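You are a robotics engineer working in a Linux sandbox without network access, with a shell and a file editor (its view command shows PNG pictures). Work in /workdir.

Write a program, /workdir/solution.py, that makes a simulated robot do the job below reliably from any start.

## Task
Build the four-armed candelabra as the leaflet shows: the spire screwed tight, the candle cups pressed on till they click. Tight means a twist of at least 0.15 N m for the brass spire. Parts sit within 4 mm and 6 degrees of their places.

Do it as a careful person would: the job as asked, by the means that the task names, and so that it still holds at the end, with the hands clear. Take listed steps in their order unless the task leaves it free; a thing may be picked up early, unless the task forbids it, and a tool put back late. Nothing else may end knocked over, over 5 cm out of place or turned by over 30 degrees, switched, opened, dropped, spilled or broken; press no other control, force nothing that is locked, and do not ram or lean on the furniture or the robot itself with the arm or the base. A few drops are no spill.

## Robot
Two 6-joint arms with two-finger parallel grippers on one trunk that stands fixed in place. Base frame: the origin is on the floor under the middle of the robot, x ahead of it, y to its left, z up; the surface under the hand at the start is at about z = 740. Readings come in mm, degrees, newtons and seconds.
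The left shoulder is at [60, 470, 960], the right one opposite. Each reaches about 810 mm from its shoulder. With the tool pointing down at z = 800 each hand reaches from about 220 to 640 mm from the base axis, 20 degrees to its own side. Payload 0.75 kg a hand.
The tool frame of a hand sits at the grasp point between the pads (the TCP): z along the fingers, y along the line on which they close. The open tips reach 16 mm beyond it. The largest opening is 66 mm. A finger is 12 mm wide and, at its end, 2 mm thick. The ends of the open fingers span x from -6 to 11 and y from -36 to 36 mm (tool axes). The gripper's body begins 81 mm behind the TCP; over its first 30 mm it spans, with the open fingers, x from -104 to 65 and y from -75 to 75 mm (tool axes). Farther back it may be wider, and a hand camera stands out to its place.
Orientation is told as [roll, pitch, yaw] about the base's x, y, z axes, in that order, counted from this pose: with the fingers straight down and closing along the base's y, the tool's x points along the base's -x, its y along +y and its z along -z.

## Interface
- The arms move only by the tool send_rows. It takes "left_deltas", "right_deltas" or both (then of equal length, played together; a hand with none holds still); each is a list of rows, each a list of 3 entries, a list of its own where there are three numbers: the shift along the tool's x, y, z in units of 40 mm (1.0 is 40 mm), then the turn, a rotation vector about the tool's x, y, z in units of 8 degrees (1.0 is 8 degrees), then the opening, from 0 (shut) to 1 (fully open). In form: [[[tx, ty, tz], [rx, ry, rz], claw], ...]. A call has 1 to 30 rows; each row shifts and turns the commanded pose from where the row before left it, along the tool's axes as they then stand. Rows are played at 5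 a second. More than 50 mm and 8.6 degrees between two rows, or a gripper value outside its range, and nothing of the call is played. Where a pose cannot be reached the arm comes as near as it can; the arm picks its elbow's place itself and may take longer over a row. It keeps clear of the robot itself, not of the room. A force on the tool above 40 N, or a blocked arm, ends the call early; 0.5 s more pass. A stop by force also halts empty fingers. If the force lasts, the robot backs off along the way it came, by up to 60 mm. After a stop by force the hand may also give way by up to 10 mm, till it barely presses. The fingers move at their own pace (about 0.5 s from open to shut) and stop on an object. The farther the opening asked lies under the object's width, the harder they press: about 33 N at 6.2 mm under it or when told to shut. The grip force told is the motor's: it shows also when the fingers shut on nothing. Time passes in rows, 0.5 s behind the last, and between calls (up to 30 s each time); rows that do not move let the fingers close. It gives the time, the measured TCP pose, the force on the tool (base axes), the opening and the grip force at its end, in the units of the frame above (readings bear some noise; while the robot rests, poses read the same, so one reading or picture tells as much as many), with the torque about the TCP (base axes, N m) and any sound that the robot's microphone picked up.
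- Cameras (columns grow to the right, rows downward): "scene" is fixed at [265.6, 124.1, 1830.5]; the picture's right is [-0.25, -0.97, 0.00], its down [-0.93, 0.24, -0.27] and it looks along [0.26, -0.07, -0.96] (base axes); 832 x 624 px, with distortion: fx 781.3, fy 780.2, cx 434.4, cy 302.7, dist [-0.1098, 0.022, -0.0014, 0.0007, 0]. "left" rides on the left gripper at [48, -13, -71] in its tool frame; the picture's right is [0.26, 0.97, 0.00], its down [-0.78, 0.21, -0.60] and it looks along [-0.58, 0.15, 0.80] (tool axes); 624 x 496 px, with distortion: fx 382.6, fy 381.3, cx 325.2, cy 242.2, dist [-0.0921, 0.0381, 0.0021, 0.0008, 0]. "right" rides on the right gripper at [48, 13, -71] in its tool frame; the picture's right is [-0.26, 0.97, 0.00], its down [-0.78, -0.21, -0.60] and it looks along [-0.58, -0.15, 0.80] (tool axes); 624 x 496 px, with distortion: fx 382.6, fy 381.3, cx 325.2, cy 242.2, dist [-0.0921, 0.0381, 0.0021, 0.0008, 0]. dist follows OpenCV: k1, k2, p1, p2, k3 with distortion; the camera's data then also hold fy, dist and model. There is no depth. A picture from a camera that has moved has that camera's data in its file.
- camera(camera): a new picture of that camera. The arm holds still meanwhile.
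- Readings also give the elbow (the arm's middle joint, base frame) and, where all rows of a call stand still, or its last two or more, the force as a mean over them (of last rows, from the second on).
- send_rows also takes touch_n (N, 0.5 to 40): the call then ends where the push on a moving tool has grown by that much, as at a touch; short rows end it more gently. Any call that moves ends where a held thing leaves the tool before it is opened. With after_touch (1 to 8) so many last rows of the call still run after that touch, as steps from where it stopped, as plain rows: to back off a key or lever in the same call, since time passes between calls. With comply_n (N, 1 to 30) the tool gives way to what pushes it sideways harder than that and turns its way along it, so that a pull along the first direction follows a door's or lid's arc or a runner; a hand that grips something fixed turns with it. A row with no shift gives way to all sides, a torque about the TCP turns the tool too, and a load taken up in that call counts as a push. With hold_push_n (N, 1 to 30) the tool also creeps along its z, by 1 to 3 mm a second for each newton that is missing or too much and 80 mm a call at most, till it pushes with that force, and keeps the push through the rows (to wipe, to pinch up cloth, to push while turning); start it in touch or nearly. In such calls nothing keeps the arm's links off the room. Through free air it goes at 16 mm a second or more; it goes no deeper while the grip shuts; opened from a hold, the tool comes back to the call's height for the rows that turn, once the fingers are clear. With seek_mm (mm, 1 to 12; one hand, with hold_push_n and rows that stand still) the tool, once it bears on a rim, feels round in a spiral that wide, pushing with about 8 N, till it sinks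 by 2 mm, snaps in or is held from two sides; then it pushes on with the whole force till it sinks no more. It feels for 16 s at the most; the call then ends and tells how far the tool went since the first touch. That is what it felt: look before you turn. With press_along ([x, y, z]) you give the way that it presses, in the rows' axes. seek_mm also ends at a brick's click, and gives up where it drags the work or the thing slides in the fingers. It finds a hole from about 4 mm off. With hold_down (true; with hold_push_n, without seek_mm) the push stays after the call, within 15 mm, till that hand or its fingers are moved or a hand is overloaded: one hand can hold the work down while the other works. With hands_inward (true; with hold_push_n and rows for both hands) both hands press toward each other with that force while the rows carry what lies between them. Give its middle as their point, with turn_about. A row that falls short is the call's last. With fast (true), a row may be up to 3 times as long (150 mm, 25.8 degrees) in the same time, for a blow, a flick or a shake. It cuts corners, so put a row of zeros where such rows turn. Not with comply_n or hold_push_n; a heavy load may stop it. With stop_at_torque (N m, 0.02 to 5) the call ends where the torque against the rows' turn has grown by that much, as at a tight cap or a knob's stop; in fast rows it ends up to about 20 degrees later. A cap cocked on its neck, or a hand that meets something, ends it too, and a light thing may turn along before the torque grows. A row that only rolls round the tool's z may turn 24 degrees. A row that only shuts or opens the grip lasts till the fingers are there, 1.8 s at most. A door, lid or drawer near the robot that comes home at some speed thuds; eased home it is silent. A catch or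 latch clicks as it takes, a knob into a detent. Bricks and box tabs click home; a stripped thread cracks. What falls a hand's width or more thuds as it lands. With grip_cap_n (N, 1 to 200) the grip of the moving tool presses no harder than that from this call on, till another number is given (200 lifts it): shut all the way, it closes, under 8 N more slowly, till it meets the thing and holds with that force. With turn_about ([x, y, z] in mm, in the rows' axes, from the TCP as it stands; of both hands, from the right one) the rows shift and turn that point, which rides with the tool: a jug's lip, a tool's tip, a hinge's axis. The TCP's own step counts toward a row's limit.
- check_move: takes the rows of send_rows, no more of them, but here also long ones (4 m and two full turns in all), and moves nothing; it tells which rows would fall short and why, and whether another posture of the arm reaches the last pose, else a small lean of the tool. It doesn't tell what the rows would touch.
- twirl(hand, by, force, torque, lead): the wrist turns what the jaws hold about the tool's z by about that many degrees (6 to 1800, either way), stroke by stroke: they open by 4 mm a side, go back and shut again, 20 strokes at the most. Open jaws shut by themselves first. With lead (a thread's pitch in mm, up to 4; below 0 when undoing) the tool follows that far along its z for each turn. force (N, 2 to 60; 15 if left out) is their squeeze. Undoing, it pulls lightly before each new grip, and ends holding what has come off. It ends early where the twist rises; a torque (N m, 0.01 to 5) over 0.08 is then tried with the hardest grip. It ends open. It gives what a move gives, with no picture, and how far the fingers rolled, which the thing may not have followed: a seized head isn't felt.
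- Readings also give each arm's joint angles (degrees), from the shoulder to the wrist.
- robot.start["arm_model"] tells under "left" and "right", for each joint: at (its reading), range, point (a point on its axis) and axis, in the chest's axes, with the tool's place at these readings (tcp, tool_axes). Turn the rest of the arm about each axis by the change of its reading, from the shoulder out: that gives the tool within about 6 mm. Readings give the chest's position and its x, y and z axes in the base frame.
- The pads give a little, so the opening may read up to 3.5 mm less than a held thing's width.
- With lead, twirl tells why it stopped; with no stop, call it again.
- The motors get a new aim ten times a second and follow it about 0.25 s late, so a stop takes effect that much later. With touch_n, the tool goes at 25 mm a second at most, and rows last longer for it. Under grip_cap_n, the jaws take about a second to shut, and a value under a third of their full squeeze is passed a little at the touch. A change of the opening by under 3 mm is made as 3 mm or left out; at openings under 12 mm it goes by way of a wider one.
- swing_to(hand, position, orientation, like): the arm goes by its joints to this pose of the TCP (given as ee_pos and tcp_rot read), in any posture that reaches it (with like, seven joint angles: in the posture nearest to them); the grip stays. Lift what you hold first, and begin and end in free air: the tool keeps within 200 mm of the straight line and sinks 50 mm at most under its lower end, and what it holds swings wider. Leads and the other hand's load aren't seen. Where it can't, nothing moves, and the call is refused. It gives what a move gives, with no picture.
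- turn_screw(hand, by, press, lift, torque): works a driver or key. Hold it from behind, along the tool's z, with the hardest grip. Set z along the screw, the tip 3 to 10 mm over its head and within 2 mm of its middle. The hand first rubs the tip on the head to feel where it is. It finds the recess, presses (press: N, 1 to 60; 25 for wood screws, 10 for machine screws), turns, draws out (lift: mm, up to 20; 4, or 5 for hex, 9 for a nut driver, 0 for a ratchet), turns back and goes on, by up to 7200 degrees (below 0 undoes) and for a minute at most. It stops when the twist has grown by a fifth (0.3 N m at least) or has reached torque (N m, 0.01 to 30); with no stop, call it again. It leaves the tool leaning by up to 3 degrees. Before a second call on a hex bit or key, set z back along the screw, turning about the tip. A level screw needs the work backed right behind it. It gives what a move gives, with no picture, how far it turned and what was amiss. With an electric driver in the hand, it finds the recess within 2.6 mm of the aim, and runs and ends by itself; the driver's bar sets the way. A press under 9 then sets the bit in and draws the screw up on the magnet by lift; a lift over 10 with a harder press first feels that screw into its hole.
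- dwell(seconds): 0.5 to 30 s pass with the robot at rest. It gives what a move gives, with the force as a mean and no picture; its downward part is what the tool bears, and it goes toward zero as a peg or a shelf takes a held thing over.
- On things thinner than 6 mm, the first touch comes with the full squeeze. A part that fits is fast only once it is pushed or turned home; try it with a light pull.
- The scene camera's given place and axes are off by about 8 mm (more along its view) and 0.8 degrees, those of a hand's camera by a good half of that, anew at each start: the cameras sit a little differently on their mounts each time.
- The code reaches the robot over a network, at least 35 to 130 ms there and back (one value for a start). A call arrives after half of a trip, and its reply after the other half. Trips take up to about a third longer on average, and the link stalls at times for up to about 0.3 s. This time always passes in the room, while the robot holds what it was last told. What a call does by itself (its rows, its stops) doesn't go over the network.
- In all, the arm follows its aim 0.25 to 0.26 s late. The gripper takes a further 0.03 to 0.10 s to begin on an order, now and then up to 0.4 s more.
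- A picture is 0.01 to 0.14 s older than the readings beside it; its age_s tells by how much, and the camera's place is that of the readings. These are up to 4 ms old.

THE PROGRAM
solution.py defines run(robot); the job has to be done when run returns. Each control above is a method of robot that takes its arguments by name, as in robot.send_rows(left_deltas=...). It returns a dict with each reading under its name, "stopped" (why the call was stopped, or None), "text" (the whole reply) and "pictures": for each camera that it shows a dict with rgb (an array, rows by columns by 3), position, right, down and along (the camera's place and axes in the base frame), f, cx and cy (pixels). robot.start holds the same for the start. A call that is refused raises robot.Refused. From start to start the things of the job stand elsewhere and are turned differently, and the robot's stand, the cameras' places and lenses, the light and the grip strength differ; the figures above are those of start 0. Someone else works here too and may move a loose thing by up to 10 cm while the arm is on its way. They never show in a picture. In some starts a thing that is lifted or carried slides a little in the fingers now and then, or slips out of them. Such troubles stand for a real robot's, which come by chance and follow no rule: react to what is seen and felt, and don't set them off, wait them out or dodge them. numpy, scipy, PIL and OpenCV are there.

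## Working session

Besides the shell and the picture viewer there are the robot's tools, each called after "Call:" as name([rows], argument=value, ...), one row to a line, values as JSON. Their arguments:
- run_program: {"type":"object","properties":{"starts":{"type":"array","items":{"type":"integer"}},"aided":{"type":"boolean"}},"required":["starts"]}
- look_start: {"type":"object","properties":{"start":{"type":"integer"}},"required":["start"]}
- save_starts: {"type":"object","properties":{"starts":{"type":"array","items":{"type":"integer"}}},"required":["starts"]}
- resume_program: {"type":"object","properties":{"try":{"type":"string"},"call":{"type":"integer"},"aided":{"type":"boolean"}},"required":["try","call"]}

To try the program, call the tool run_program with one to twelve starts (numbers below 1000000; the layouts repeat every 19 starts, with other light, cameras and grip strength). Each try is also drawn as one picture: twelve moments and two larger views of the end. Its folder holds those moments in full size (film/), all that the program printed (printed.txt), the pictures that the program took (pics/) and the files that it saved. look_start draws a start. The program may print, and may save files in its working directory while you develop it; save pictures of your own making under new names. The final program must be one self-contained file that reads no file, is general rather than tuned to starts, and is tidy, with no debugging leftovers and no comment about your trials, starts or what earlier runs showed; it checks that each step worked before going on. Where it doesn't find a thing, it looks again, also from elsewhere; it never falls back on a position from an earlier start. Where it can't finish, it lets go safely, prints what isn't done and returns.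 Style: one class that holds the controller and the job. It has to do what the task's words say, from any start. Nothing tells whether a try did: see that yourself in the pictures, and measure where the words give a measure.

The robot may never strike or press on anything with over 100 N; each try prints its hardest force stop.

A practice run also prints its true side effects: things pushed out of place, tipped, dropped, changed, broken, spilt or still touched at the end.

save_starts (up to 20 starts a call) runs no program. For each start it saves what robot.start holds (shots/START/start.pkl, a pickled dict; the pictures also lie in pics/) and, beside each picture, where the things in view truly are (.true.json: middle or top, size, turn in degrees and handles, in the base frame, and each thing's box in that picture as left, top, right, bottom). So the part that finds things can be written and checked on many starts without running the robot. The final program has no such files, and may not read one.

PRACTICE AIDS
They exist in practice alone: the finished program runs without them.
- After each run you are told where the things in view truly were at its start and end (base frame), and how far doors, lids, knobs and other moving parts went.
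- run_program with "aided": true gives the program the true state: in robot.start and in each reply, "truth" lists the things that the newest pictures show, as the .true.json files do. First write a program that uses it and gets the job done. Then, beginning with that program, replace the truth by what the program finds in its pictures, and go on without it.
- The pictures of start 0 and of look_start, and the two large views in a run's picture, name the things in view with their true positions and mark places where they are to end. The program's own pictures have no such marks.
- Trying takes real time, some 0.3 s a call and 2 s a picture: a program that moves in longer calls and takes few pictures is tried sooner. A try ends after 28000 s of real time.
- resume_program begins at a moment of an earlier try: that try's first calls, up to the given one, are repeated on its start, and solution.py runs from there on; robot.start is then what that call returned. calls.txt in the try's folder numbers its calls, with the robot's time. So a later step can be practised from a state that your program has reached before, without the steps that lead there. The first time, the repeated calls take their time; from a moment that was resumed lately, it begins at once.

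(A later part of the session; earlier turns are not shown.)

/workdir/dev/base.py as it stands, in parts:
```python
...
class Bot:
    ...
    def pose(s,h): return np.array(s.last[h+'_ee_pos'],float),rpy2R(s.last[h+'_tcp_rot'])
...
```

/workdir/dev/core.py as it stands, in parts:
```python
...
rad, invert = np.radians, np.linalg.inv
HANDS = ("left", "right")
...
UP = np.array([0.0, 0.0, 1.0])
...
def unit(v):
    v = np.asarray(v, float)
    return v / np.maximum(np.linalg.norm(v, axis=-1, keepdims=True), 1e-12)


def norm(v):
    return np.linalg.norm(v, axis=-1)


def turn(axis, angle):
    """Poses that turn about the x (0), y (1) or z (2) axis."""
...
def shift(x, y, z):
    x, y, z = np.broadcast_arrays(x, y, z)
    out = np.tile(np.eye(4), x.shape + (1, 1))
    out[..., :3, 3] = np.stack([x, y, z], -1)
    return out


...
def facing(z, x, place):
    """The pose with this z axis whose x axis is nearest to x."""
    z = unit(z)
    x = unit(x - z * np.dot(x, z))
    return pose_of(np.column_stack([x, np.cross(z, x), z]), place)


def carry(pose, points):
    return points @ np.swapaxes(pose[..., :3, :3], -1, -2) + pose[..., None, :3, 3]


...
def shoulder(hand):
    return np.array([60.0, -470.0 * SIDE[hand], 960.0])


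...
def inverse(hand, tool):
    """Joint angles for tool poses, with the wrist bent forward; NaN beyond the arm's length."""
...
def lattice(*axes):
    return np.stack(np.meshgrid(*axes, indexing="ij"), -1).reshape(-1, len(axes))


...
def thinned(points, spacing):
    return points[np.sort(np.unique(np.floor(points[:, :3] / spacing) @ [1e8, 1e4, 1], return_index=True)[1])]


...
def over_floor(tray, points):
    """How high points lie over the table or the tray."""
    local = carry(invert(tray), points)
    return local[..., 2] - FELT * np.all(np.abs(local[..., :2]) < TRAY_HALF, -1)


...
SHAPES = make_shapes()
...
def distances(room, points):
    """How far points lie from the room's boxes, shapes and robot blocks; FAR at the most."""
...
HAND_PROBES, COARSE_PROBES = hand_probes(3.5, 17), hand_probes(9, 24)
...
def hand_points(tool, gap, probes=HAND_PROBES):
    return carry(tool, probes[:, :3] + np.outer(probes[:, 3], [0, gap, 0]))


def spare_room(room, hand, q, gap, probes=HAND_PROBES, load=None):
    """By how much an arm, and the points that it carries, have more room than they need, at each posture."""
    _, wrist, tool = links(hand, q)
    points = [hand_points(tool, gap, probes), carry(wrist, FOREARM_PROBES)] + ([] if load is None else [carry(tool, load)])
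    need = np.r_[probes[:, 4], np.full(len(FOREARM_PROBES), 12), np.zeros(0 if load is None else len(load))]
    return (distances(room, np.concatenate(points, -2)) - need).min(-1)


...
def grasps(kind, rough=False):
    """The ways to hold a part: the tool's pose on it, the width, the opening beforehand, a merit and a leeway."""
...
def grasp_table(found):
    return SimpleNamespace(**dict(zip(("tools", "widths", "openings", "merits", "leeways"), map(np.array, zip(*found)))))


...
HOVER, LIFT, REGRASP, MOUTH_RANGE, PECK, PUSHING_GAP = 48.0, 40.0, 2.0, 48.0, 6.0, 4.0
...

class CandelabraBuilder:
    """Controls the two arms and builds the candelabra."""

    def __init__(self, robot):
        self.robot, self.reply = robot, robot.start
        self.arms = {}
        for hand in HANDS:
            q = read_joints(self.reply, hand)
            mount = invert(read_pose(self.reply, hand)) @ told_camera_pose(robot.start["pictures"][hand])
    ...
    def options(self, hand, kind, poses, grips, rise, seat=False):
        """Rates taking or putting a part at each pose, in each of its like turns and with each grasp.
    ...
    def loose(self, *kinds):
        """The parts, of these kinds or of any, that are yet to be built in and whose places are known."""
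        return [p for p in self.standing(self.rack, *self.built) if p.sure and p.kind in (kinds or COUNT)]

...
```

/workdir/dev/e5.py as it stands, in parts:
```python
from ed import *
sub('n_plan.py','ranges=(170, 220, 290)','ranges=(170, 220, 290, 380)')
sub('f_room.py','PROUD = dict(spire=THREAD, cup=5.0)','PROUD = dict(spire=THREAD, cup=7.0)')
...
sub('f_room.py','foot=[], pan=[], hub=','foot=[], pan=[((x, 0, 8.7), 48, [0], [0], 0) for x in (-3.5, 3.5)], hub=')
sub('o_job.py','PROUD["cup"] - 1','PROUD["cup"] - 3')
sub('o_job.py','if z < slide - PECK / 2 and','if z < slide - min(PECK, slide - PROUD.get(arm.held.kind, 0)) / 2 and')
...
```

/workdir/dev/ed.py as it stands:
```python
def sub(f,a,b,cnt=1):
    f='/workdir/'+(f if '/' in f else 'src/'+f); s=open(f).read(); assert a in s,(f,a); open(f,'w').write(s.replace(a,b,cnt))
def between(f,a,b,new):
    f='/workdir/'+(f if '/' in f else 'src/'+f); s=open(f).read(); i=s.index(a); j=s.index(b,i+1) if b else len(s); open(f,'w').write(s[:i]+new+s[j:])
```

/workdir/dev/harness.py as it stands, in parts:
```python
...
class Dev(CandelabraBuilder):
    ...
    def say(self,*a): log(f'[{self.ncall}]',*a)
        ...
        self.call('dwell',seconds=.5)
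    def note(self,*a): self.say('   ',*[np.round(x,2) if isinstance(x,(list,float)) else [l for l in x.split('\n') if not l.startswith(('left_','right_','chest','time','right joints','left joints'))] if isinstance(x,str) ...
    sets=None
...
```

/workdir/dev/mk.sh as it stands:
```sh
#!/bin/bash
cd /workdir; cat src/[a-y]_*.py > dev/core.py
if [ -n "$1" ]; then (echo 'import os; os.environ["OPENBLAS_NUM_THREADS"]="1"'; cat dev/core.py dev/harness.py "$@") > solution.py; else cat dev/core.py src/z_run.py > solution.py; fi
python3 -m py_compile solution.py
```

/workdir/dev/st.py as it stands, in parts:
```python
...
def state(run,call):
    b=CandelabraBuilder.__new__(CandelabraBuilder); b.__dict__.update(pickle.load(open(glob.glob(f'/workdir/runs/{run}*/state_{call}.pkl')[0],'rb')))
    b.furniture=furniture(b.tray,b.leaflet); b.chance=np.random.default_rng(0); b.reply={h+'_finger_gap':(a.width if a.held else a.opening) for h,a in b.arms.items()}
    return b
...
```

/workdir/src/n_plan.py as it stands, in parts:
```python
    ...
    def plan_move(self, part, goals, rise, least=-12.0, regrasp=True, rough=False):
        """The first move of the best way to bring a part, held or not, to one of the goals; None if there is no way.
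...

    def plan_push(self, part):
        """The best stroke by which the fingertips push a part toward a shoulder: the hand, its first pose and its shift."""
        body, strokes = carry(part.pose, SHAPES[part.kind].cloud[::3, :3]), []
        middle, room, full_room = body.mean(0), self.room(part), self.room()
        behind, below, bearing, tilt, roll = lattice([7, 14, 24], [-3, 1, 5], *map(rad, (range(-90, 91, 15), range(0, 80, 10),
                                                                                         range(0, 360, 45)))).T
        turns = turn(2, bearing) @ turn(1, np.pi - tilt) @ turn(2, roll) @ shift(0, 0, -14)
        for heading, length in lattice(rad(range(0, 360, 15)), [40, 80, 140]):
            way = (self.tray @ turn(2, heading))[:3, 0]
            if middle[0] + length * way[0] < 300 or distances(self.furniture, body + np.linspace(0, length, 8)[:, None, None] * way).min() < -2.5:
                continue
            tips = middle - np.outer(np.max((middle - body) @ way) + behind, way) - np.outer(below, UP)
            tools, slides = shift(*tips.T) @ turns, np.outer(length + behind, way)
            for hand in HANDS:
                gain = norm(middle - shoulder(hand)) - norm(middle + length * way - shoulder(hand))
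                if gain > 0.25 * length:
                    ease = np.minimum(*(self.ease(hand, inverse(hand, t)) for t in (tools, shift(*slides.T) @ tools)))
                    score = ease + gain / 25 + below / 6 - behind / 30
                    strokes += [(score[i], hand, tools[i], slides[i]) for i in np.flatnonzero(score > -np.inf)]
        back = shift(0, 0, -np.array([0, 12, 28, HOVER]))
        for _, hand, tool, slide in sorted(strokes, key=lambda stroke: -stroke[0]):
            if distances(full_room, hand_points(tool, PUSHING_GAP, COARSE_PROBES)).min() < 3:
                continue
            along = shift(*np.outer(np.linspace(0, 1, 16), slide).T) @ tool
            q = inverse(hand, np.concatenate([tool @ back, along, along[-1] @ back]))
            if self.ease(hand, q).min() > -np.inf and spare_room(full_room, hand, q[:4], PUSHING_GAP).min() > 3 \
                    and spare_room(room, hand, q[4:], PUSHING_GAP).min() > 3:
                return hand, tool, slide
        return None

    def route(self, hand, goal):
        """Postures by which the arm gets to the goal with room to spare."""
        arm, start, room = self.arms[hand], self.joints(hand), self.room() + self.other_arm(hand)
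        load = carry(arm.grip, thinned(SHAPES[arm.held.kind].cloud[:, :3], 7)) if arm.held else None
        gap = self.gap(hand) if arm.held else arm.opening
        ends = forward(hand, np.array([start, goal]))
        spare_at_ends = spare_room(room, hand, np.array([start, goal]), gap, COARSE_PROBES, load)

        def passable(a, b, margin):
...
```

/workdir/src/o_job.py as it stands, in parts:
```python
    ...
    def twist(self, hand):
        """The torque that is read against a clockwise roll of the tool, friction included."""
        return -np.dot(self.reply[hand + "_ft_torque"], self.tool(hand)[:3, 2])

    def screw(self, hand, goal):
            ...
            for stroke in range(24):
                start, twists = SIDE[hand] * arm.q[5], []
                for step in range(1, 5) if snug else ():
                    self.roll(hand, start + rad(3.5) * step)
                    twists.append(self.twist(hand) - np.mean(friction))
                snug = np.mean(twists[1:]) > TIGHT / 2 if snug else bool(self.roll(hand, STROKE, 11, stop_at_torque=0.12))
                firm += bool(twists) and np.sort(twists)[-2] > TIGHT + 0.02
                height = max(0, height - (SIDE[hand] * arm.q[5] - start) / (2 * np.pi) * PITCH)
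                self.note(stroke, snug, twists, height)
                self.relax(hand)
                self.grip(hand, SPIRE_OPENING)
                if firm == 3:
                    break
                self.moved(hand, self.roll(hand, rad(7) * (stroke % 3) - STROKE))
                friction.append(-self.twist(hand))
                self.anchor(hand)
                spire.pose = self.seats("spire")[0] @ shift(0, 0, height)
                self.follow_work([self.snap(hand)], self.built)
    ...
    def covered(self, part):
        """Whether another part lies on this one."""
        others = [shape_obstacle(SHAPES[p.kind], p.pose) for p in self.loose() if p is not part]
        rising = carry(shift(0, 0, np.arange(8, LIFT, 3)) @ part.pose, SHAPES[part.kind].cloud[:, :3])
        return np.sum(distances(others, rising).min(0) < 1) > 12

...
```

```bash
cd /workdir && cat > dev/t_r0.py <<'E'
from st import *
for run,call in (('032_start24',258),('032_start24',322),('032_start30',263),('032_start30',301)):
    b=state(run,call); print(run,call,'built',[p.kind for p in b.built],'doubt',b.doubt,'tray',b.tray[:3,3].round(),'leaflet',b.leaflet[:3,3].round(), [h for h in HANDS if b.arms[h].held])
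    for p in b.loose():
        sh=SHAPES[p.kind]; m=carry(p.pose,sh.middle[None])[0]
        print('  ',p.kind,m.round(),np.round(p.pose[:3,2],2).tolist(),'tray',carry(invert(b.tray),m[None])[0].round(),'leaf',carry(invert(b.leaflet),m[None])[0].round(), p.failures, [round(norm(m-shoulder(h))) for h in HANDS])
E
cd dev && python3 t_r0.py; cd ..; python3 - <<'E'
import cv2,glob,numpy as np
ims=[]
for r in ('032_start24','032_start30'):
    fs=sorted(glob.glob(f'/workdir/runs/{r}/pics/*scene.png'),key=lambda f:int(f.split('/')[-1].split('_')[0]))
    print(fs); ims.append(cv2.imread(fs[-1]))
cv2.imwrite('/workdir/view/f.png',np.hstack(ims))
E
```

```text
032_start24 258 built ['foot', 'stem', 'hub', 'knop'] doubt 0 tray [538. -14. 739.] leaflet [714. -33. 740.] []
   cup [ 691. -202.  753.] [0.41, -0.89, 0.2] tray [ 157. -186.   14.] leaf [ -16. -170.   13.] 0 [945, 716]
   cup [ 664. -309.  759.] [0.88, 0.46, -0.16] tray [ 132. -293.   19.] leaf [ -39. -278.   19.] 0 [1006, 657]
   pan [ 540. -204.  765.] [-0.02, -0.01, 1.0] tray [   5. -190.   27.] leaf [-168. -177.   25.] 0 [850, 582]
   pan [ 453. -292.  765.] [-0.0, 0.01, 1.0] tray [ -80. -280.   27.] leaf [-251. -269.   25.] 0 [880, 473]
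   pan [ 538. -294.  765.] [-0.01, -0.0, 1.0] tray [   5. -280.   27.] leaf [-166. -267.   25.] 0 [922, 545]
   arm [504. 328. 760.] [-0.7, 0.7, 0.14] tray [-40. 341.  22.] leaf [-223.  353.   20.] 0 [507, 935]
   arm [445. 164. 758.] [0.35, -0.93, 0.09] tray [-96. 176.  20.] leaf [-276.  187.   18.] 0 [531, 769]
   cup [ 593. -301.  766.] [0.56, -0.79, 0.25] tray [  60. -286.   27.] leaf [-111. -272.   26.] 0 [957, 592]
   spire [676.  73. 754.] [-0.69, -0.73, 0.05] tray [137.  89.  14.] leaf [-41. 104.  14.] 0 [762, 847]
   arm [494. 263. 793.] [-0.05, -0.0, 1.0] tray [-48. 276.  54.] leaf [-230.  287.   53.] 0 [509, 868]
   pan [ 455. -202.  765.] [-0.01, -0.01, 1.0] tray [ -80. -190.   27.] leaf [-253. -179.   25.] 0 [804, 515]
   arm [494. 212. 794.] [-0.06, 0.01, 1.0] tray [-48. 225.  55.] leaf [-229.  237.   54.] 0 [531, 826]
   cup [617. -81. 766.] [-0.97, 0.14, 0.18] tray [ 80. -66.  27.] leaf [-95. -51.  26.] 0 [807, 707]
032_start24 322 built ['foot', 'stem', 'hub', 'knop'] doubt 2 tray [538. -14. 739.] leaflet [714. -33. 740.] []
   cup [ 691. -202.  753.] [0.4, -0.89, 0.2] tray [ 156. -186.   14.] leaf [ -16. -170.   13.] 0 [945, 716]
   cup [ 664. -309.  759.] [0.88, 0.45, -0.15] tray [ 131. -293.   20.] leaf [ -39. -278.   19.] 0 [1006, 657]
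   pan [ 540. -203.  765.] [-0.01, -0.01, 1.0] tray [   5. -190.   26.] leaf [-168. -177.   25.] 0 [849, 582]
   pan [ 453. -292.  765.] [0.0, -0.0, 1.0] tray [ -80. -280.   27.] leaf [-251. -268.   25.] 0 [879, 473]
   pan [ 538. -294.  765.] [-0.01, -0.0, 1.0] tray [   5. -280.   27.] leaf [-166. -267.   25.] 0 [922, 545]
   arm [503. 328. 760.] [-0.7, 0.69, 0.16] tray [-40. 342.  20.] leaf [-223.  354.   20.] 0 [507, 935]
   arm [445. 165. 758.] [0.35, -0.93, 0.09] tray [-96. 177.  19.] leaf [-276.  188.   18.] 0 [531, 769]
   cup [ 593. -301.  765.] [0.56, -0.8, 0.23] tray [  60. -286.   27.] leaf [-111. -272.   25.] 0 [957, 592]
   spire [669.  59. 751.] [-0.19, -0.98, -0.05] tray [130.  74.  12.] leaf [-48.  90.  11.] 2 [764, 833]
   arm [494. 263. 794.] [-0.06, 0.0, 1.0] tray [-48. 276.  55.] leaf [-230.  288.   54.] 0 [509, 868]
   pan [ 455. -202.  765.] [-0.0, -0.01, 1.0] tray [ -80. -189.   26.] leaf [-253. -178.   25.] 0 [803, 516]
   arm [494. 213. 795.] [-0.06, 0.01, 1.0] tray [-47. 226.  55.] leaf [-229.  238.   55.] 0 [531, 826]
   cup [618. -80. 765.] [-0.98, 0.11, 0.18] tray [ 81. -65.  26.] leaf [-94. -51.  25.] 0 [807, 707]
032_start30 263 built ['foot', 'stem', 'hub', 'knop'] doubt 0 tray [ 532. -104.  741.] leaflet [ 714. -200.  740.] []
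   arm [540. -48. 764.] [0.59, 0.79, 0.15] tray [ 8. 56. 22.] leaf [-171.  156.   24.] 0 [733, 669]
   arm [449. 149. 764.] [-0.99, -0.07, 0.16] tray [-83. 253.  22.] leaf [-258.  355.   24.] 0 [541, 757]
   cup [ 617. -363.  774.] [-0.03, -0.03, 1.0] tray [  85. -258.   33.] leaf [-101. -161.   34.] 0 [1019, 597]
   arm [336. 280. 750.] [-0.26, -0.97, -0.0] tray [-197.  384.    8.] leaf [-369.  488.   10.] 1 [395, 826]
   pan [ 452. -293.  766.] [-0.02, -0.0, 1.0] tray [ -80. -189.   26.] leaf [-265.  -88.   26.] 0 [879, 471]
   pan [ 536. -384.  767.] [-0.02, 0.0, 1.0] tray [   4. -279.   27.] leaf [-182. -180.   27.] 0 [996, 521]
   pan [ 536. -293.  767.] [-0.02, -0.0, 1.0] tray [   4. -189.   27.] leaf [-180.  -90.   27.] 0 [920, 543]
   cup [644. -72. 768.] [-0.6, -0.78, 0.17] tray [112.  33.  26.] leaf [-67. 130.  28.] 0 [820, 733]
   pan [ 451. -384.  767.] [-0.01, -0.0, 1.0] tray [ -81. -279.   27.] leaf [-267. -178.   27.] 0 [959, 445]
   arm [517. 299. 753.] [-0.57, 0.81, 0.16] tray [-16. 403.  10.] leaf [-187.  503.   13.] 0 [530, 918]
   spire [668. -56. 756.] [-0.54, 0.84, 0.04] tray [136.  49.  14.] leaf [-44. 145.  16.] 0 [829, 763]
   cup [ 603. -560.  755.] [-0.44, -0.87, 0.23] tray [  71. -456.   16.] leaf [-119. -357.   15.] 0 [1182, 587]
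   cup [691. -92. 756.] [0.95, 0.23, 0.2] tray [159.  13.  14.] leaf [-21. 109.  16.] 0 [869, 763]
032_start30 301 built ['foot', 'stem', 'hub', 'knop'] doubt 2 tray [ 532. -104.  741.] leaflet [ 714. -200.  740.] []
   arm [540. -48. 764.] [0.59, 0.79, 0.15] tray [ 8. 56. 22.] leaf [-171.  156.   24.] 0 [733, 669]
   arm [449. 149. 764.] [-0.99, -0.07, 0.16] tray [-83. 253.  22.] leaf [-258.  355.   24.] 0 [541, 757]
   cup [ 617. -363.  774.] [-0.03, -0.03, 1.0] tray [  85. -258.   33.] leaf [-101. -161.   34.] 0 [1019, 597]
   arm [336. 280. 750.] [-0.26, -0.97, -0.0] tray [-197.  384.    8.] leaf [-369.  488.   10.] 1 [395, 826]
   pan [ 452. -293.  766.] [-0.02, -0.0, 1.0] tray [ -80. -189.   26.] leaf [-265.  -88.   26.] 0 [879, 471]
   pan [ 536. -384.  767.] [-0.02, 0.0, 1.0] tray [   4. -279.   27.] leaf [-182. -180.   27.] 0 [996, 521]
   pan [ 536. -293.  767.] [-0.02, -0.0, 1.0] tray [   4. -189.   27.] leaf [-180.  -90.   27.] 0 [920, 543]
   cup [ 334. -300.  752.] [-0.26, 0.94, 0.2] tray [-198. -196.   12.] leaf [-382.  -92.   12.] 1 [843, 384]
   pan [ 451. -384.  767.] [-0.01, -0.0, 1.0] tray [ -81. -279.   27.] leaf [-267. -178.   27.] 0 [959, 445]
   arm [517. 299. 753.] [-0.57, 0.81, 0.16] tray [-16. 403.  10.] leaf [-187.  503.   13.] 0 [530, 918]
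   spire [668. -56. 756.] [-0.54, 0.84, 0.04] tray [136.  49.  14.] leaf [-44. 145.  16.] 0 [829, 763]
   cup [ 603. -560.  755.] [-0.44, -0.87, 0.23] tray [  71. -456.   16.] leaf [-119. -357.   15.] 0 [1182, 587]
   cup [501. -99. 765.] [-0.25, 0.94, 0.22] tray [-31.   5.  24.] leaf [-211.  105.   25.] 1 [746, 608]
['/workdir/runs/032_start24/pics/000_scene.png', '/workdir/runs/032_start24/pics/056_scene.png', '/workdir/runs/032_start24/pics/325_scene.png', '/workdir/runs/032_start24/pics/361_scene.png', '/workdir/runs/032_start24/pics/397_scene.png', '/workdir/runs/032_start24/pics/432_scene.png', '/workdir/runs/032_start24/pics/467_scene.png']
['/workdir/runs/032_start30/pics/000_scene.png', '/workdir/runs/032_start30/pics/056_scene.png', '/workdir/runs/032_start30/pics/377_scene.png', '/workdir/runs/032_start30/pics/413_scene.png']
```

View /workdir/view/f.png

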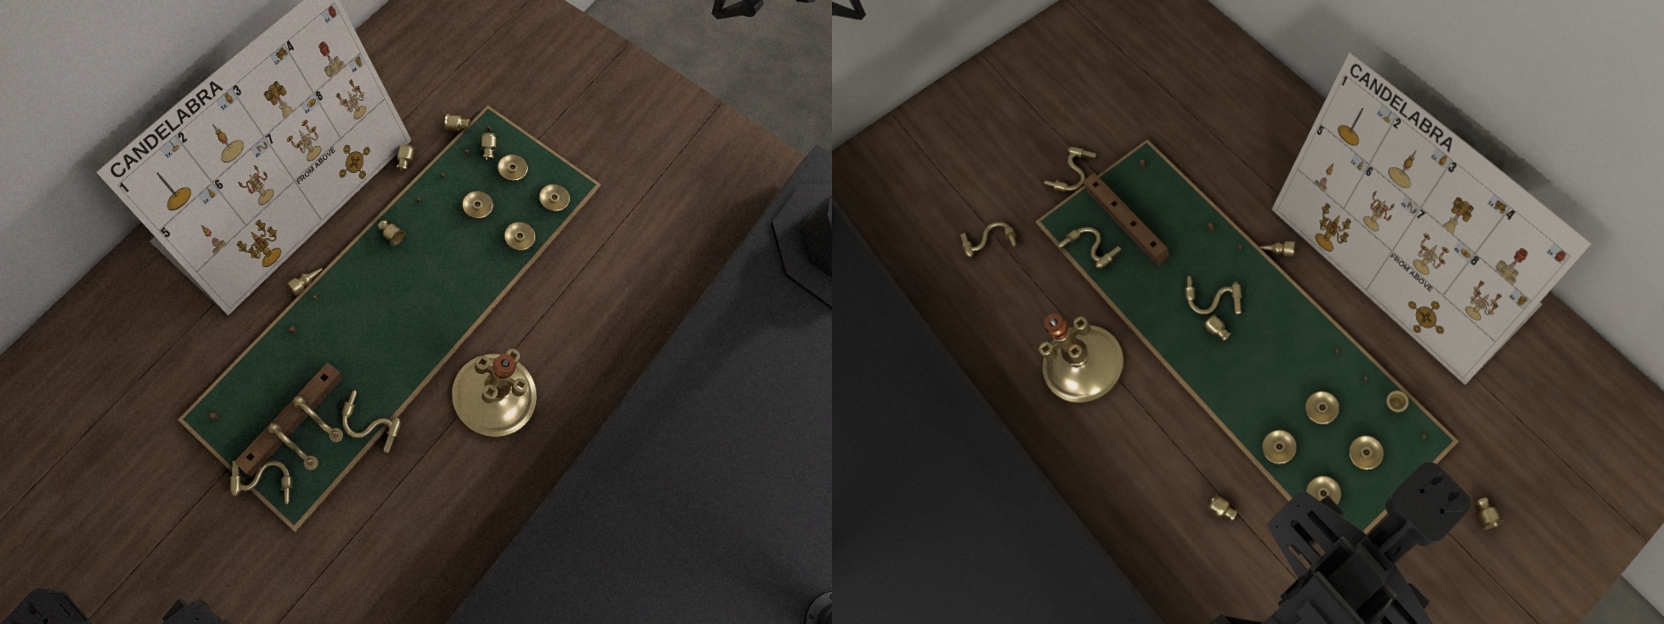

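```bash
cd /workdir && cat > dev/e6.py <<'E'
from ed import *
between('n_plan.py','    def plan_push(self, part):','    def route(self',
'''    def slides(self, part):
        """The shifts along the table that bring a part nearer to a shoulder: the gain, the hand and the shift."""
        body = carry(part.pose, SHAPES[part.kind].cloud[::3, :3])
        middle = body.mean(0)
        for heading, length in lattice(rad(range(0, 360, 15)), [140, 80, 40]):
            slide = length * (self.tray @ turn(2, heading))[:3, 0]
            if middle[0] + slide[0] > 300 and distances(self.furniture, body + np.linspace(0, slide, 8)[:, None]).min() > -2.5:
                for hand in HANDS:
                    gain = norm(middle - shoulder(hand)) - norm(middle + slide - shoulder(hand))
                    if gain > 0.25 * length:
                        yield gain, hand, slide

    def can_sweep(self, part, hand, tool, slide, gap):
        """Whether the hand can come down to this pose, shift against the part and rise again."""
        up, along = shift(0, 0, np.array([HOVER, 28, 12, 0])), shift(*np.linspace(0, slide, 16).T) @ tool
        q = inverse(hand, np.concatenate([up @ tool, along, up @ along[-1]]))
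        return self.ease(hand, q).min() > -np.inf and spare_room(self.room(), hand, q[:4], gap).min() > 3 \\
            and spare_room(self.room(part), hand, q[4:], gap).min() > 3

    def plan_push(self, part):
        """The best stroke by which the fingertips push a part toward a shoulder: the hand, its first pose and its shift."""
        body, room, strokes = carry(part.pose, SHAPES[part.kind].cloud[::3, :3]), self.room(), []
        behind, below, bearing, tilt, roll = lattice([7, 14, 24], [-3, 1, 5], *map(rad, (range(-90, 91, 15), range(0, 80, 10),
                                                                                         range(0, 360, 45)))).T
        middle, turns = body.mean(0), turn(2, bearing) @ turn(1, np.pi - tilt) @ turn(2, roll) @ shift(0, 0, -14)
        for gain, hand, slide in self.slides(part):
            way = unit(slide)
            tips = middle - np.outer(np.max((middle - body) @ way) + behind, way) - np.outer(below, UP)
            tools, slides = shift(*tips.T) @ turns, slide + np.outer(behind, way)
            ease = np.minimum(*(self.ease(hand, inverse(hand, t)) for t in (tools, shift(*slides.T) @ tools)))
            score = ease + gain / 25 + below / 6 - behind / 30
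            strokes += [(score[i], hand, tools[i], slides[i]) for i in np.flatnonzero(score > -np.inf)]
        for _, hand, tool, slide in sorted(strokes, key=lambda stroke: -stroke[0]):
            if distances(room, hand_points(tool, PUSHING_GAP, COARSE_PROBES)).min() > 3 \\
                    and self.can_sweep(part, hand, tool, slide, PUSHING_GAP):
                return hand, tool, slide
        return None

    def rake_poses(self, part, hand, slide):
        """Poses of a scroll arm close behind a part, in which it takes the part along when it is shifted so."""
        body, rake = carry(part.pose, SHAPES[part.kind].inner), thinned(SHAPES["arm"].cloud[:, :3], 6)
        frame = facing(self.tray[:3, 2], slide, body.mean(0))
        floor, outline = -over_floor(self.tray, frame[:3, 3]), cKDTree(carry(invert(frame), body)[:, 1:])
        yaw, pitch, roll, back, aside = self.chance.uniform([0, 0, 0, 10, -20], [2 * np.pi] * 3 + [55, 20], (12000, 5)).T
        poses = turn(2, yaw) @ turn(1, pitch) @ turn(0, roll)
        x, y, z = carry(poses, rake[carry(poses, rake)[..., 2].argmin(1), None])[:, 0].T
        poses = shift(-back - x, aside - y, floor + 4 - z) @ poses
        points = carry(poses, rake)
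        hits = (outline.query(points[..., 1:], distance_upper_bound=4)[0] < 4) & (points[..., 0] < 0)
        overlap = np.minimum(*(np.where(hits, side * points[..., 1], -np.inf).max(1) for side in (1, -1)))
        poses = frame @ poses[overlap > 6]
        poses = poses[distances(self.room(), carry(poses, rake)).min(1) > 4.5]
        poses = poses[distances(self.furniture, carry(poses, rake) + np.linspace(0, slide, 9)[:, None, None]).min((0, 2)) > 3.5]
        return poses[np.argsort(norm(poses[:, :3, 3] - shoulder(hand)))[:40]]

    def plan_rake(self, part, rakes):
        """How to sweep a part toward a shoulder with one of these scroll arms: the arm, its move and its shift; or None."""
        for _, hand, slide in sorted(self.slides(part), key=lambda s: norm(part.pose[:3, 3] + s[2] - shoulder(s[1]))):
            poses = self.rake_poses(part, hand, slide)
            for rake in rakes if len(poses) else ():
                move = self.plan_move(rake, poses, None, -30, regrasp=False)
                if move and self.can_sweep(part, move.hand, move.end @ move.grasp, slide, move.width):
                    return rake, move, slide
        return None

''')
sub('o_job.py','                self.note(stroke, snug, twists, height)\n','')
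sub('dev/harness.py','    def note(self','''    def twist(self,h):
        r=super().twist(h); self.twists.append(round(float(r),2)); return r
    def screw(self,h,goal):
        self.twists=[]
        try: return super().screw(h,goal)
        finally: self.say('  twists',*self.twists)
    def note(self''')
E
cd dev && python3 e6.py && cd .. && bash dev/mk.sh && cat > dev/t_r1.py <<'E'
from st import *
print(len(grasps('arm')),len(thinned(SHAPES["arm"].cloud[:, :3], 6)))
for run,call in (('032_start24',258),('032_start24',322),('032_start30',263),('032_start30',301)):
    b=state(run,call); p=b.loose('spire')[0]; t=time.time()
    print(run,call,[(round(g),h,s.round().tolist()) for g,h,s in b.slides(p)])
    print(' push',b.plan_push(p),time.time()-t)
    for g,h,s in b.slides(p):
        t=time.time(); P=b.rake_poses(p,h,s); print('  ',h,s.round(),len(P),[round(norm(x[:3,3]-shoulder(h))) for x in P[[0,-1]]] if len(P) else '',round(time.time()-t,1))
    t=time.time(); r=b.plan_rake(p,[a for a in b.loose('arm') if not b.covered(a)])
    print(' rake',r and (r[0].pose[:3,3].round(),r[1].hand,round(r[1].score,1),r[1].grasp[:3,3].round(),tilt(r[1].end@r[1].grasp),r[1].end[:3].round(2),r[2]),time.time()-t)
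E
cd dev && python3 t_r1.py
```

```text
3552 192
032_start24 258 [(59, 'left', [2.0, 140.0, 0.0]), (36, 'left', [1.0, 80.0, 0.0]), (19, 'left', [1.0, 40.0, 0.0]), (27, 'left', [-10.0, 39.0, -0.0]), (32, 'right', [-11.0, -38.0, -0.0]), (84, 'right', [-2.0, -140.0, -0.0]), (50, 'right', [-1.0, -80.0, -0.0]), (26, 'right', [-1.0, -40.0, -0.0]), (17, 'right', [10.0, -39.0, 0.0])]
 push None 0.18893003463745117
   left [  2. 140.   0.] 40 [707, 735] 1.4
   left [ 1. 80.  0.] 40 [704, 736] 1.3
   left [ 1. 40.  0.] 40 [708, 736] 1.2
   left [-10.  39.  -0.] 40 [708, 740] 1.4
   right [-11. -38.  -0.] 40 [816, 846] 1.1
   right [  -2. -140.   -0.] 40 [806, 837] 1.3
   right [ -1. -80.  -0.] 40 [812, 835] 1.3
   right [ -1. -40.  -0.] 40 [807, 838] 1.0
   right [ 10. -39.   0.] 40 [799, 840] 0.8
 rake (array([538., 346., 760.]), 'left', np.float64(-1.0), array([-5.,  5.,  6.]), 52, array([[  0.4,  -0.3,  -0.8, 674.6],
       [ -0.8,  -0.5,  -0.3, 115.7],
       [ -0.3,   0.8,  -0.5, 790.9]]), array([  2.4, 140. ,   0.1])) 3.7272822856903076
032_start24 322 [(11, 'left', [11.0, 38.0, 0.0]), (62, 'left', [2.0, 140.0, 0.0]), (38, 'left', [1.0, 80.0, 0.0]), (20, 'left', [1.0, 40.0, 0.0]), (84, 'right', [-2.0, -140.0, -0.0]), (50, 'right', [-1.0, -80.0, -0.0]), (26, 'right', [-1.0, -40.0, -0.0]), (32, 'right', [19.0, -78.0, -0.0]), (17, 'right', [10.0, -39.0, -0.0])]
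 push None 0.18779230117797852
   left [11. 38.  0.] 5 [773, 802] 0.6
   left [  2. 140.   0.] 40 [708, 778] 0.7
   left [ 1. 80.  0.] 40 [713, 775] 0.7
   left [ 1. 40.  0.] 40 [714, 771] 0.7
   right [  -2. -140.   -0.] 40 [805, 857] 0.7
   right [ -1. -80.  -0.] 40 [789, 852] 0.7
   right [ -1. -40.  -0.] 40 [801, 844] 0.7
   right [ 19. -78.  -0.] 5 [860, 883] 0.6
   right [ 10. -39.  -0.] 3 [886, 894] 0.6
 rake (array([537., 347., 759.]), 'left', np.float64(-2.0), array([-4.,  4., 11.]), 53, array([[  0.7,  -0.5,   0.6, 645.5],
       [  0.4,   0.9,   0.3,   1.3],
       [ -0.7,   0. ,   0.8, 796.9]]), array([ 1.3, 80. ,  0.2])) 1.9572405815124512
032_start30 263 [(49, 'left', [36.0, 135.0, 1.0]), (31, 'left', [21.0, 77.0, 0.0]), (16, 'left', [10.0, 39.0, 0.0]), (82, 'left', [0.0, 140.0, 1.0]), (49, 'left', [0.0, 80.0, 0.0]), (25, 'left', [0.0, 40.0, 0.0]), (32, 'left', [-10.0, 39.0, 0.0]), (28, 'right', [-10.0, -39.0, -0.0]), (64, 'right', [-0.0, -140.0, -1.0]), (39, 'right', [-0.0, -80.0, -0.0]), (20, 'right', [-0.0, -40.0, -0.0]), (21, 'right', [21.0, -77.0, -0.0]), (11, 'right', [10.0, -39.0, -0.0])]
 push None 0.19660162925720215
   left [ 36. 135.   1.] 12 [809, 890] 0.7
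   left [21. 77.  0.] 23 [826, 913] 0.7
   left [10. 39.  0.] 28 [812, 921] 0.7
   left [  0. 140.   1.] 40 [810, 868] 0.7
   left [ 0. 80.  0.] 40 [812, 866] 0.7
   left [ 0. 40.  0.] 40 [817, 867] 0.7
   left [-10.  39.   0.] 40 [816, 892] 0.7
   right [-10. -39.  -0.] 40 [719, 744] 1.3
   right [  -0. -140.   -1.] 40 [708, 741] 1.1
   right [ -0. -80.  -0.] 40 [706, 743] 1.1
   right [ -0. -40.  -0.] 40 [710, 742] 1.2
   right [ 21. -77.  -0.] 40 [706, 789] 0.7
   right [ 10. -39.  -0.] 40 [710, 779] 0.7
 rake (array([563., -79., 763.]), 'right', np.float64(-2.1), array([-3., 11.,  2.]), 65, array([[  0.7,  -0.6,  -0.4, 638.3],
       [ -0.3,  -0.8,   0.6, -27.5],
       [ -0.7,  -0.2,  -0.7, 826.8]]), array([ -0.1, -80. ,  -0.4])) 2.8359057903289795
032_start30 301 [(49, 'left', [36.0, 135.0, 1.0]), (31, 'left', [21.0, 77.0, 0.0]), (16, 'left', [10.0, 39.0, 0.0]), (82, 'left', [0.0, 140.0, 1.0]), (49, 'left', [0.0, 80.0, 0.0]), (25, 'left', [0.0, 40.0, 0.0]), (32, 'left', [-10.0, 39.0, 0.0]), (28, 'right', [-10.0, -39.0, -0.0]), (64, 'right', [-0.0, -140.0, -1.0]), (39, 'right', [-0.0, -80.0, -0.0]), (20, 'right', [-0.0, -40.0, -0.0]), (21, 'right', [21.0, -77.0, -0.0]), (11, 'right', [10.0, -39.0, -0.0])]
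 push None 0.20966458320617676
   left [ 36. 135.   1.] 40 [785, 883] 0.8
   left [21. 77.  0.] 40 [789, 844] 0.8
   left [10. 39.  0.] 40 [782, 835] 0.8
   left [  0. 140.   1.] 40 [798, 826] 1.1
   left [ 0. 80.  0.] 40 [789, 818] 1.0
   left [ 0. 40.  0.] 40 [797, 823] 1.0
   left [-10.  39.   0.] 40 [795, 826] 1.2
   right [-10. -39.  -0.] 40 [709, 741] 1.4
   right [  -0. -140.   -1.] 40 [708, 736] 1.0
   right [ -0. -80.  -0.] 40 [701, 741] 1.1
   right [ -0. -40.  -0.] 40 [709, 738] 1.1
   right [ 21. -77.  -0.] 40 [706, 786] 0.7
   right [ 10. -39.  -0.] 40 [710, 779] 0.7
 rake (array([563., -79., 763.]), 'right', np.float64(-1.2), array([-3., 11.,  4.]), 42, array([[  0.9,  -0.3,  -0.4, 635.7],
       [ -0.3,  -0.9,  -0.1, -83.3],
       [ -0.3,   0.3,  -0.9, 809.7]]), array([-10.3,  38.6,   0.1])) 11.424142837524414
```

```bash
cd /workdir && cat > dev/t_r2.py <<'E'
from st import *
for run,call in (('032_start24',322),('032_start30',263),('032_start30',301)):
    b=state(run,call); p=b.loose('spire')[0]; t=time.time()
    g,hand,slide=min(b.slides(p),key=lambda s: norm(p.pose[:3, 3] + s[2] - shoulder(s[1]))); P=b.rake_poses(p,hand,slide); print(run,call,hand,slide)
    for rake in b.loose('arm')[:1]:
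      for k in range(8):
        m=b.plan_move(rake,P,None,-30,False)
        if not m: print('none'); break
        tool=m.end@m.grasp; up, along = shift(0, 0, np.array([HOVER, 28, 12, 0])), shift(*np.linspace(0, slide, 16).T) @ tool
        q = inverse(m.hand, np.concatenate([up @ tool, along, up @ along[-1]]))
        print(m.hand,round(m.score,1),tool[:3,3].round(),tilt(tool),b.ease(m.hand,q).min().round(1),spare_room(b.room(),m.hand,q[:4],m.width).round(),spare_room(b.room(p),m.hand,q[4:],m.width).round())
        P=np.delete(P,m.goal,0)
E
cd dev && python3 t_r2.py
```

```text
032_start24 322 left [  2.3 140.    0.3]
left -2.1 [649.  32. 811.] 61 -0.5 [18. 18. 18.  8.] [ 8.  8. 13. 17. 16. 16. 16. 14.  7.  3.  3.  8. 15. 15. 12. 14. 18. 18. 18. 14.]
none
032_start30 263 right [  -0.2 -140.    -0.6]
right -1.6 [603. -23. 803.] 46 -0.6 [18. 18. 18. 18.] [18. 18. 18. 18. 16. 15. 14. 15. 17. 11.  5.  0. -2. -2. -1.  0. 18. 18. 11.  0.]
right -1.7 [608. -35. 806.] 52 -0.6 [18. 18. 18.  6.] [ 6.  6.  6.  6.  6.  6.  6.  6.  5.  5. -1. -4. -3. -6. -6. -2. 18. 18.  8. -2.]
none
032_start30 301 right [  -0.2 -140.    -0.6]
right -1.6 [603. -23. 803.] 46 -0.6 [18. 18. 18. 18.] [18. 18. 18. 18. 18. 18. 18. 18. 18. 11.  5.  0. -2. -2. -1.  0. 18. 18. 11.  0.]
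right -1.7 [608. -35. 806.] 52 -0.6 [18. 18. 18.  6.] [ 6.  6.  6.  6.  6.  6.  6.  6.  5.  5. -1. -4. -3. -6. -6. -2. 18. 18.  8. -2.]
none
```

```bash
cd /workdir && cat > dev/t_r3.py <<'E'
from st import *
import core
src=open('/workdir/dev/core.py').read().replace("shoulder(hand)))[:40]]","shoulder(hand)))]")
g={}; exec(src,g); CandelabraBuilder.rake_poses=g['CandelabraBuilder'].rake_poses
for run,call in (('032_start24',258),('032_start24',322),('032_start30',263),('032_start30',301)):
    b=state(run,call); p=b.loose('spire')[0]; t=time.time()
    g_,hand,slide=min(b.slides(p),key=lambda s: norm(p.pose[:3, 3] + s[2] - shoulder(s[1]))); P=b.rake_poses(p,hand,slide); print(run,call,hand,slide,len(P))
    grips=grasp_table(grasps('arm'))
    T=b.options(hand,'arm',P[:600],grips,LIFT); room=b.room(p)
    ok=(T.best>-3).sum(1); print(' poses with grips by rank',[int((ok[i:i+50]>0).sum()) for i in range(0,len(ok),50)],[int(ok[i:i+50].sum()) for i in range(0,len(ok),50)])
    for rake in b.loose('arm'):
      Q=P[:200]; out=[]
      for k in range(4):
        t=time.time(); m=b.plan_move(rake,Q,None,-30,False)
        if not m: break
        out.append((round(float(m.score),1),int(m.goal),b.can_sweep(p,m.hand,m.end@m.grasp,slide,m.width),round(time.time()-t,1))); Q=np.delete(Q,m.goal,0)
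      print('  ',rake.pose[:3,3].round(),out)
E
cd dev && python3 t_r3.py
```

```text
032_start24 258 left [  2.4 140.    0.1] 990
 poses with grips by rank [50, 49, 43, 36, 24, 25, 24, 21, 30, 27, 25, 22] [6860, 3845, 1609, 1060, 614, 1214, 1062, 1061, 1267, 1075, 993, 1254]
   [538. 346. 760.] [(-0.8, 82, np.True_, 2.3), (-0.8, 83, np.True_, 0.4), (-0.9, 22, np.True_, 0.4), (-1.2, 79, np.False_, 0.3)]
   [406. 162. 754.] [(-1.2, 11, np.False_, 0.4), (-1.3, 12, np.False_, 0.3), (-1.4, 103, np.True_, 0.4), (-1.4, 18, np.True_, 0.3)]
   [532. 262. 783.] [(-1.9, 161, np.True_, 0.4)]
   [531. 212. 784.] [(-2.2, 161, np.True_, 0.4)]
032_start24 322 left [  2.3 140.    0.3] 146
 poses with grips by rank [31, 15, 25] [1266, 501, 892]
   [537. 347. 759.] [(-2.1, 7, np.True_, 0.4), (-2.7, 67, np.False_, 0.5)]
   [406. 162. 754.] []
   [532. 262. 785.] [(-1.5, 121, np.True_, 0.4), (-1.5, 128, np.False_, 0.4), (-1.5, 109, np.True_, 0.4), (-1.5, 125, np.False_, 0.4)]
   [531. 212. 785.] [(-1.2, 129, np.True_, 0.3), (-1.3, 121, np.True_, 0.3), (-1.5, 126, np.False_, 0.4), (-1.5, 46, np.True_, 0.4)]
032_start30 263 right [  -0.2 -140.    -0.6] 795
 poses with grips by rank [49, 41, 32, 24, 21, 15, 23, 21, 27, 24, 28, 29] [4907, 2395, 952, 401, 628, 564, 1048, 964, 1203, 1208, 1497, 1261]
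   [563. -79. 763.] [(-1.6, 12, np.False_, 0.4), (-1.7, 6, np.False_, 0.3), (-3.0, 151, np.False_, 0.4)]
   [463. 113. 763.] []
   [303. 301. 750.] []
   [554. 310. 752.] []
032_start30 301 right [  -0.2 -140.    -0.6] 825
 poses with grips by rank [50, 44, 36, 28, 17, 19, 22, 20, 26, 26, 25, 31] [5283, 3020, 1316, 386, 387, 811, 1089, 980, 1060, 1410, 1283, 1584]
   [563. -79. 763.] [(-1.6, 21, np.False_, 0.3), (-1.7, 14, np.False_, 0.3), (-3.0, 166, np.False_, 0.3)]
   [463. 113. 763.] []
   [303. 301. 750.] []
   [554. 310. 752.] []
```

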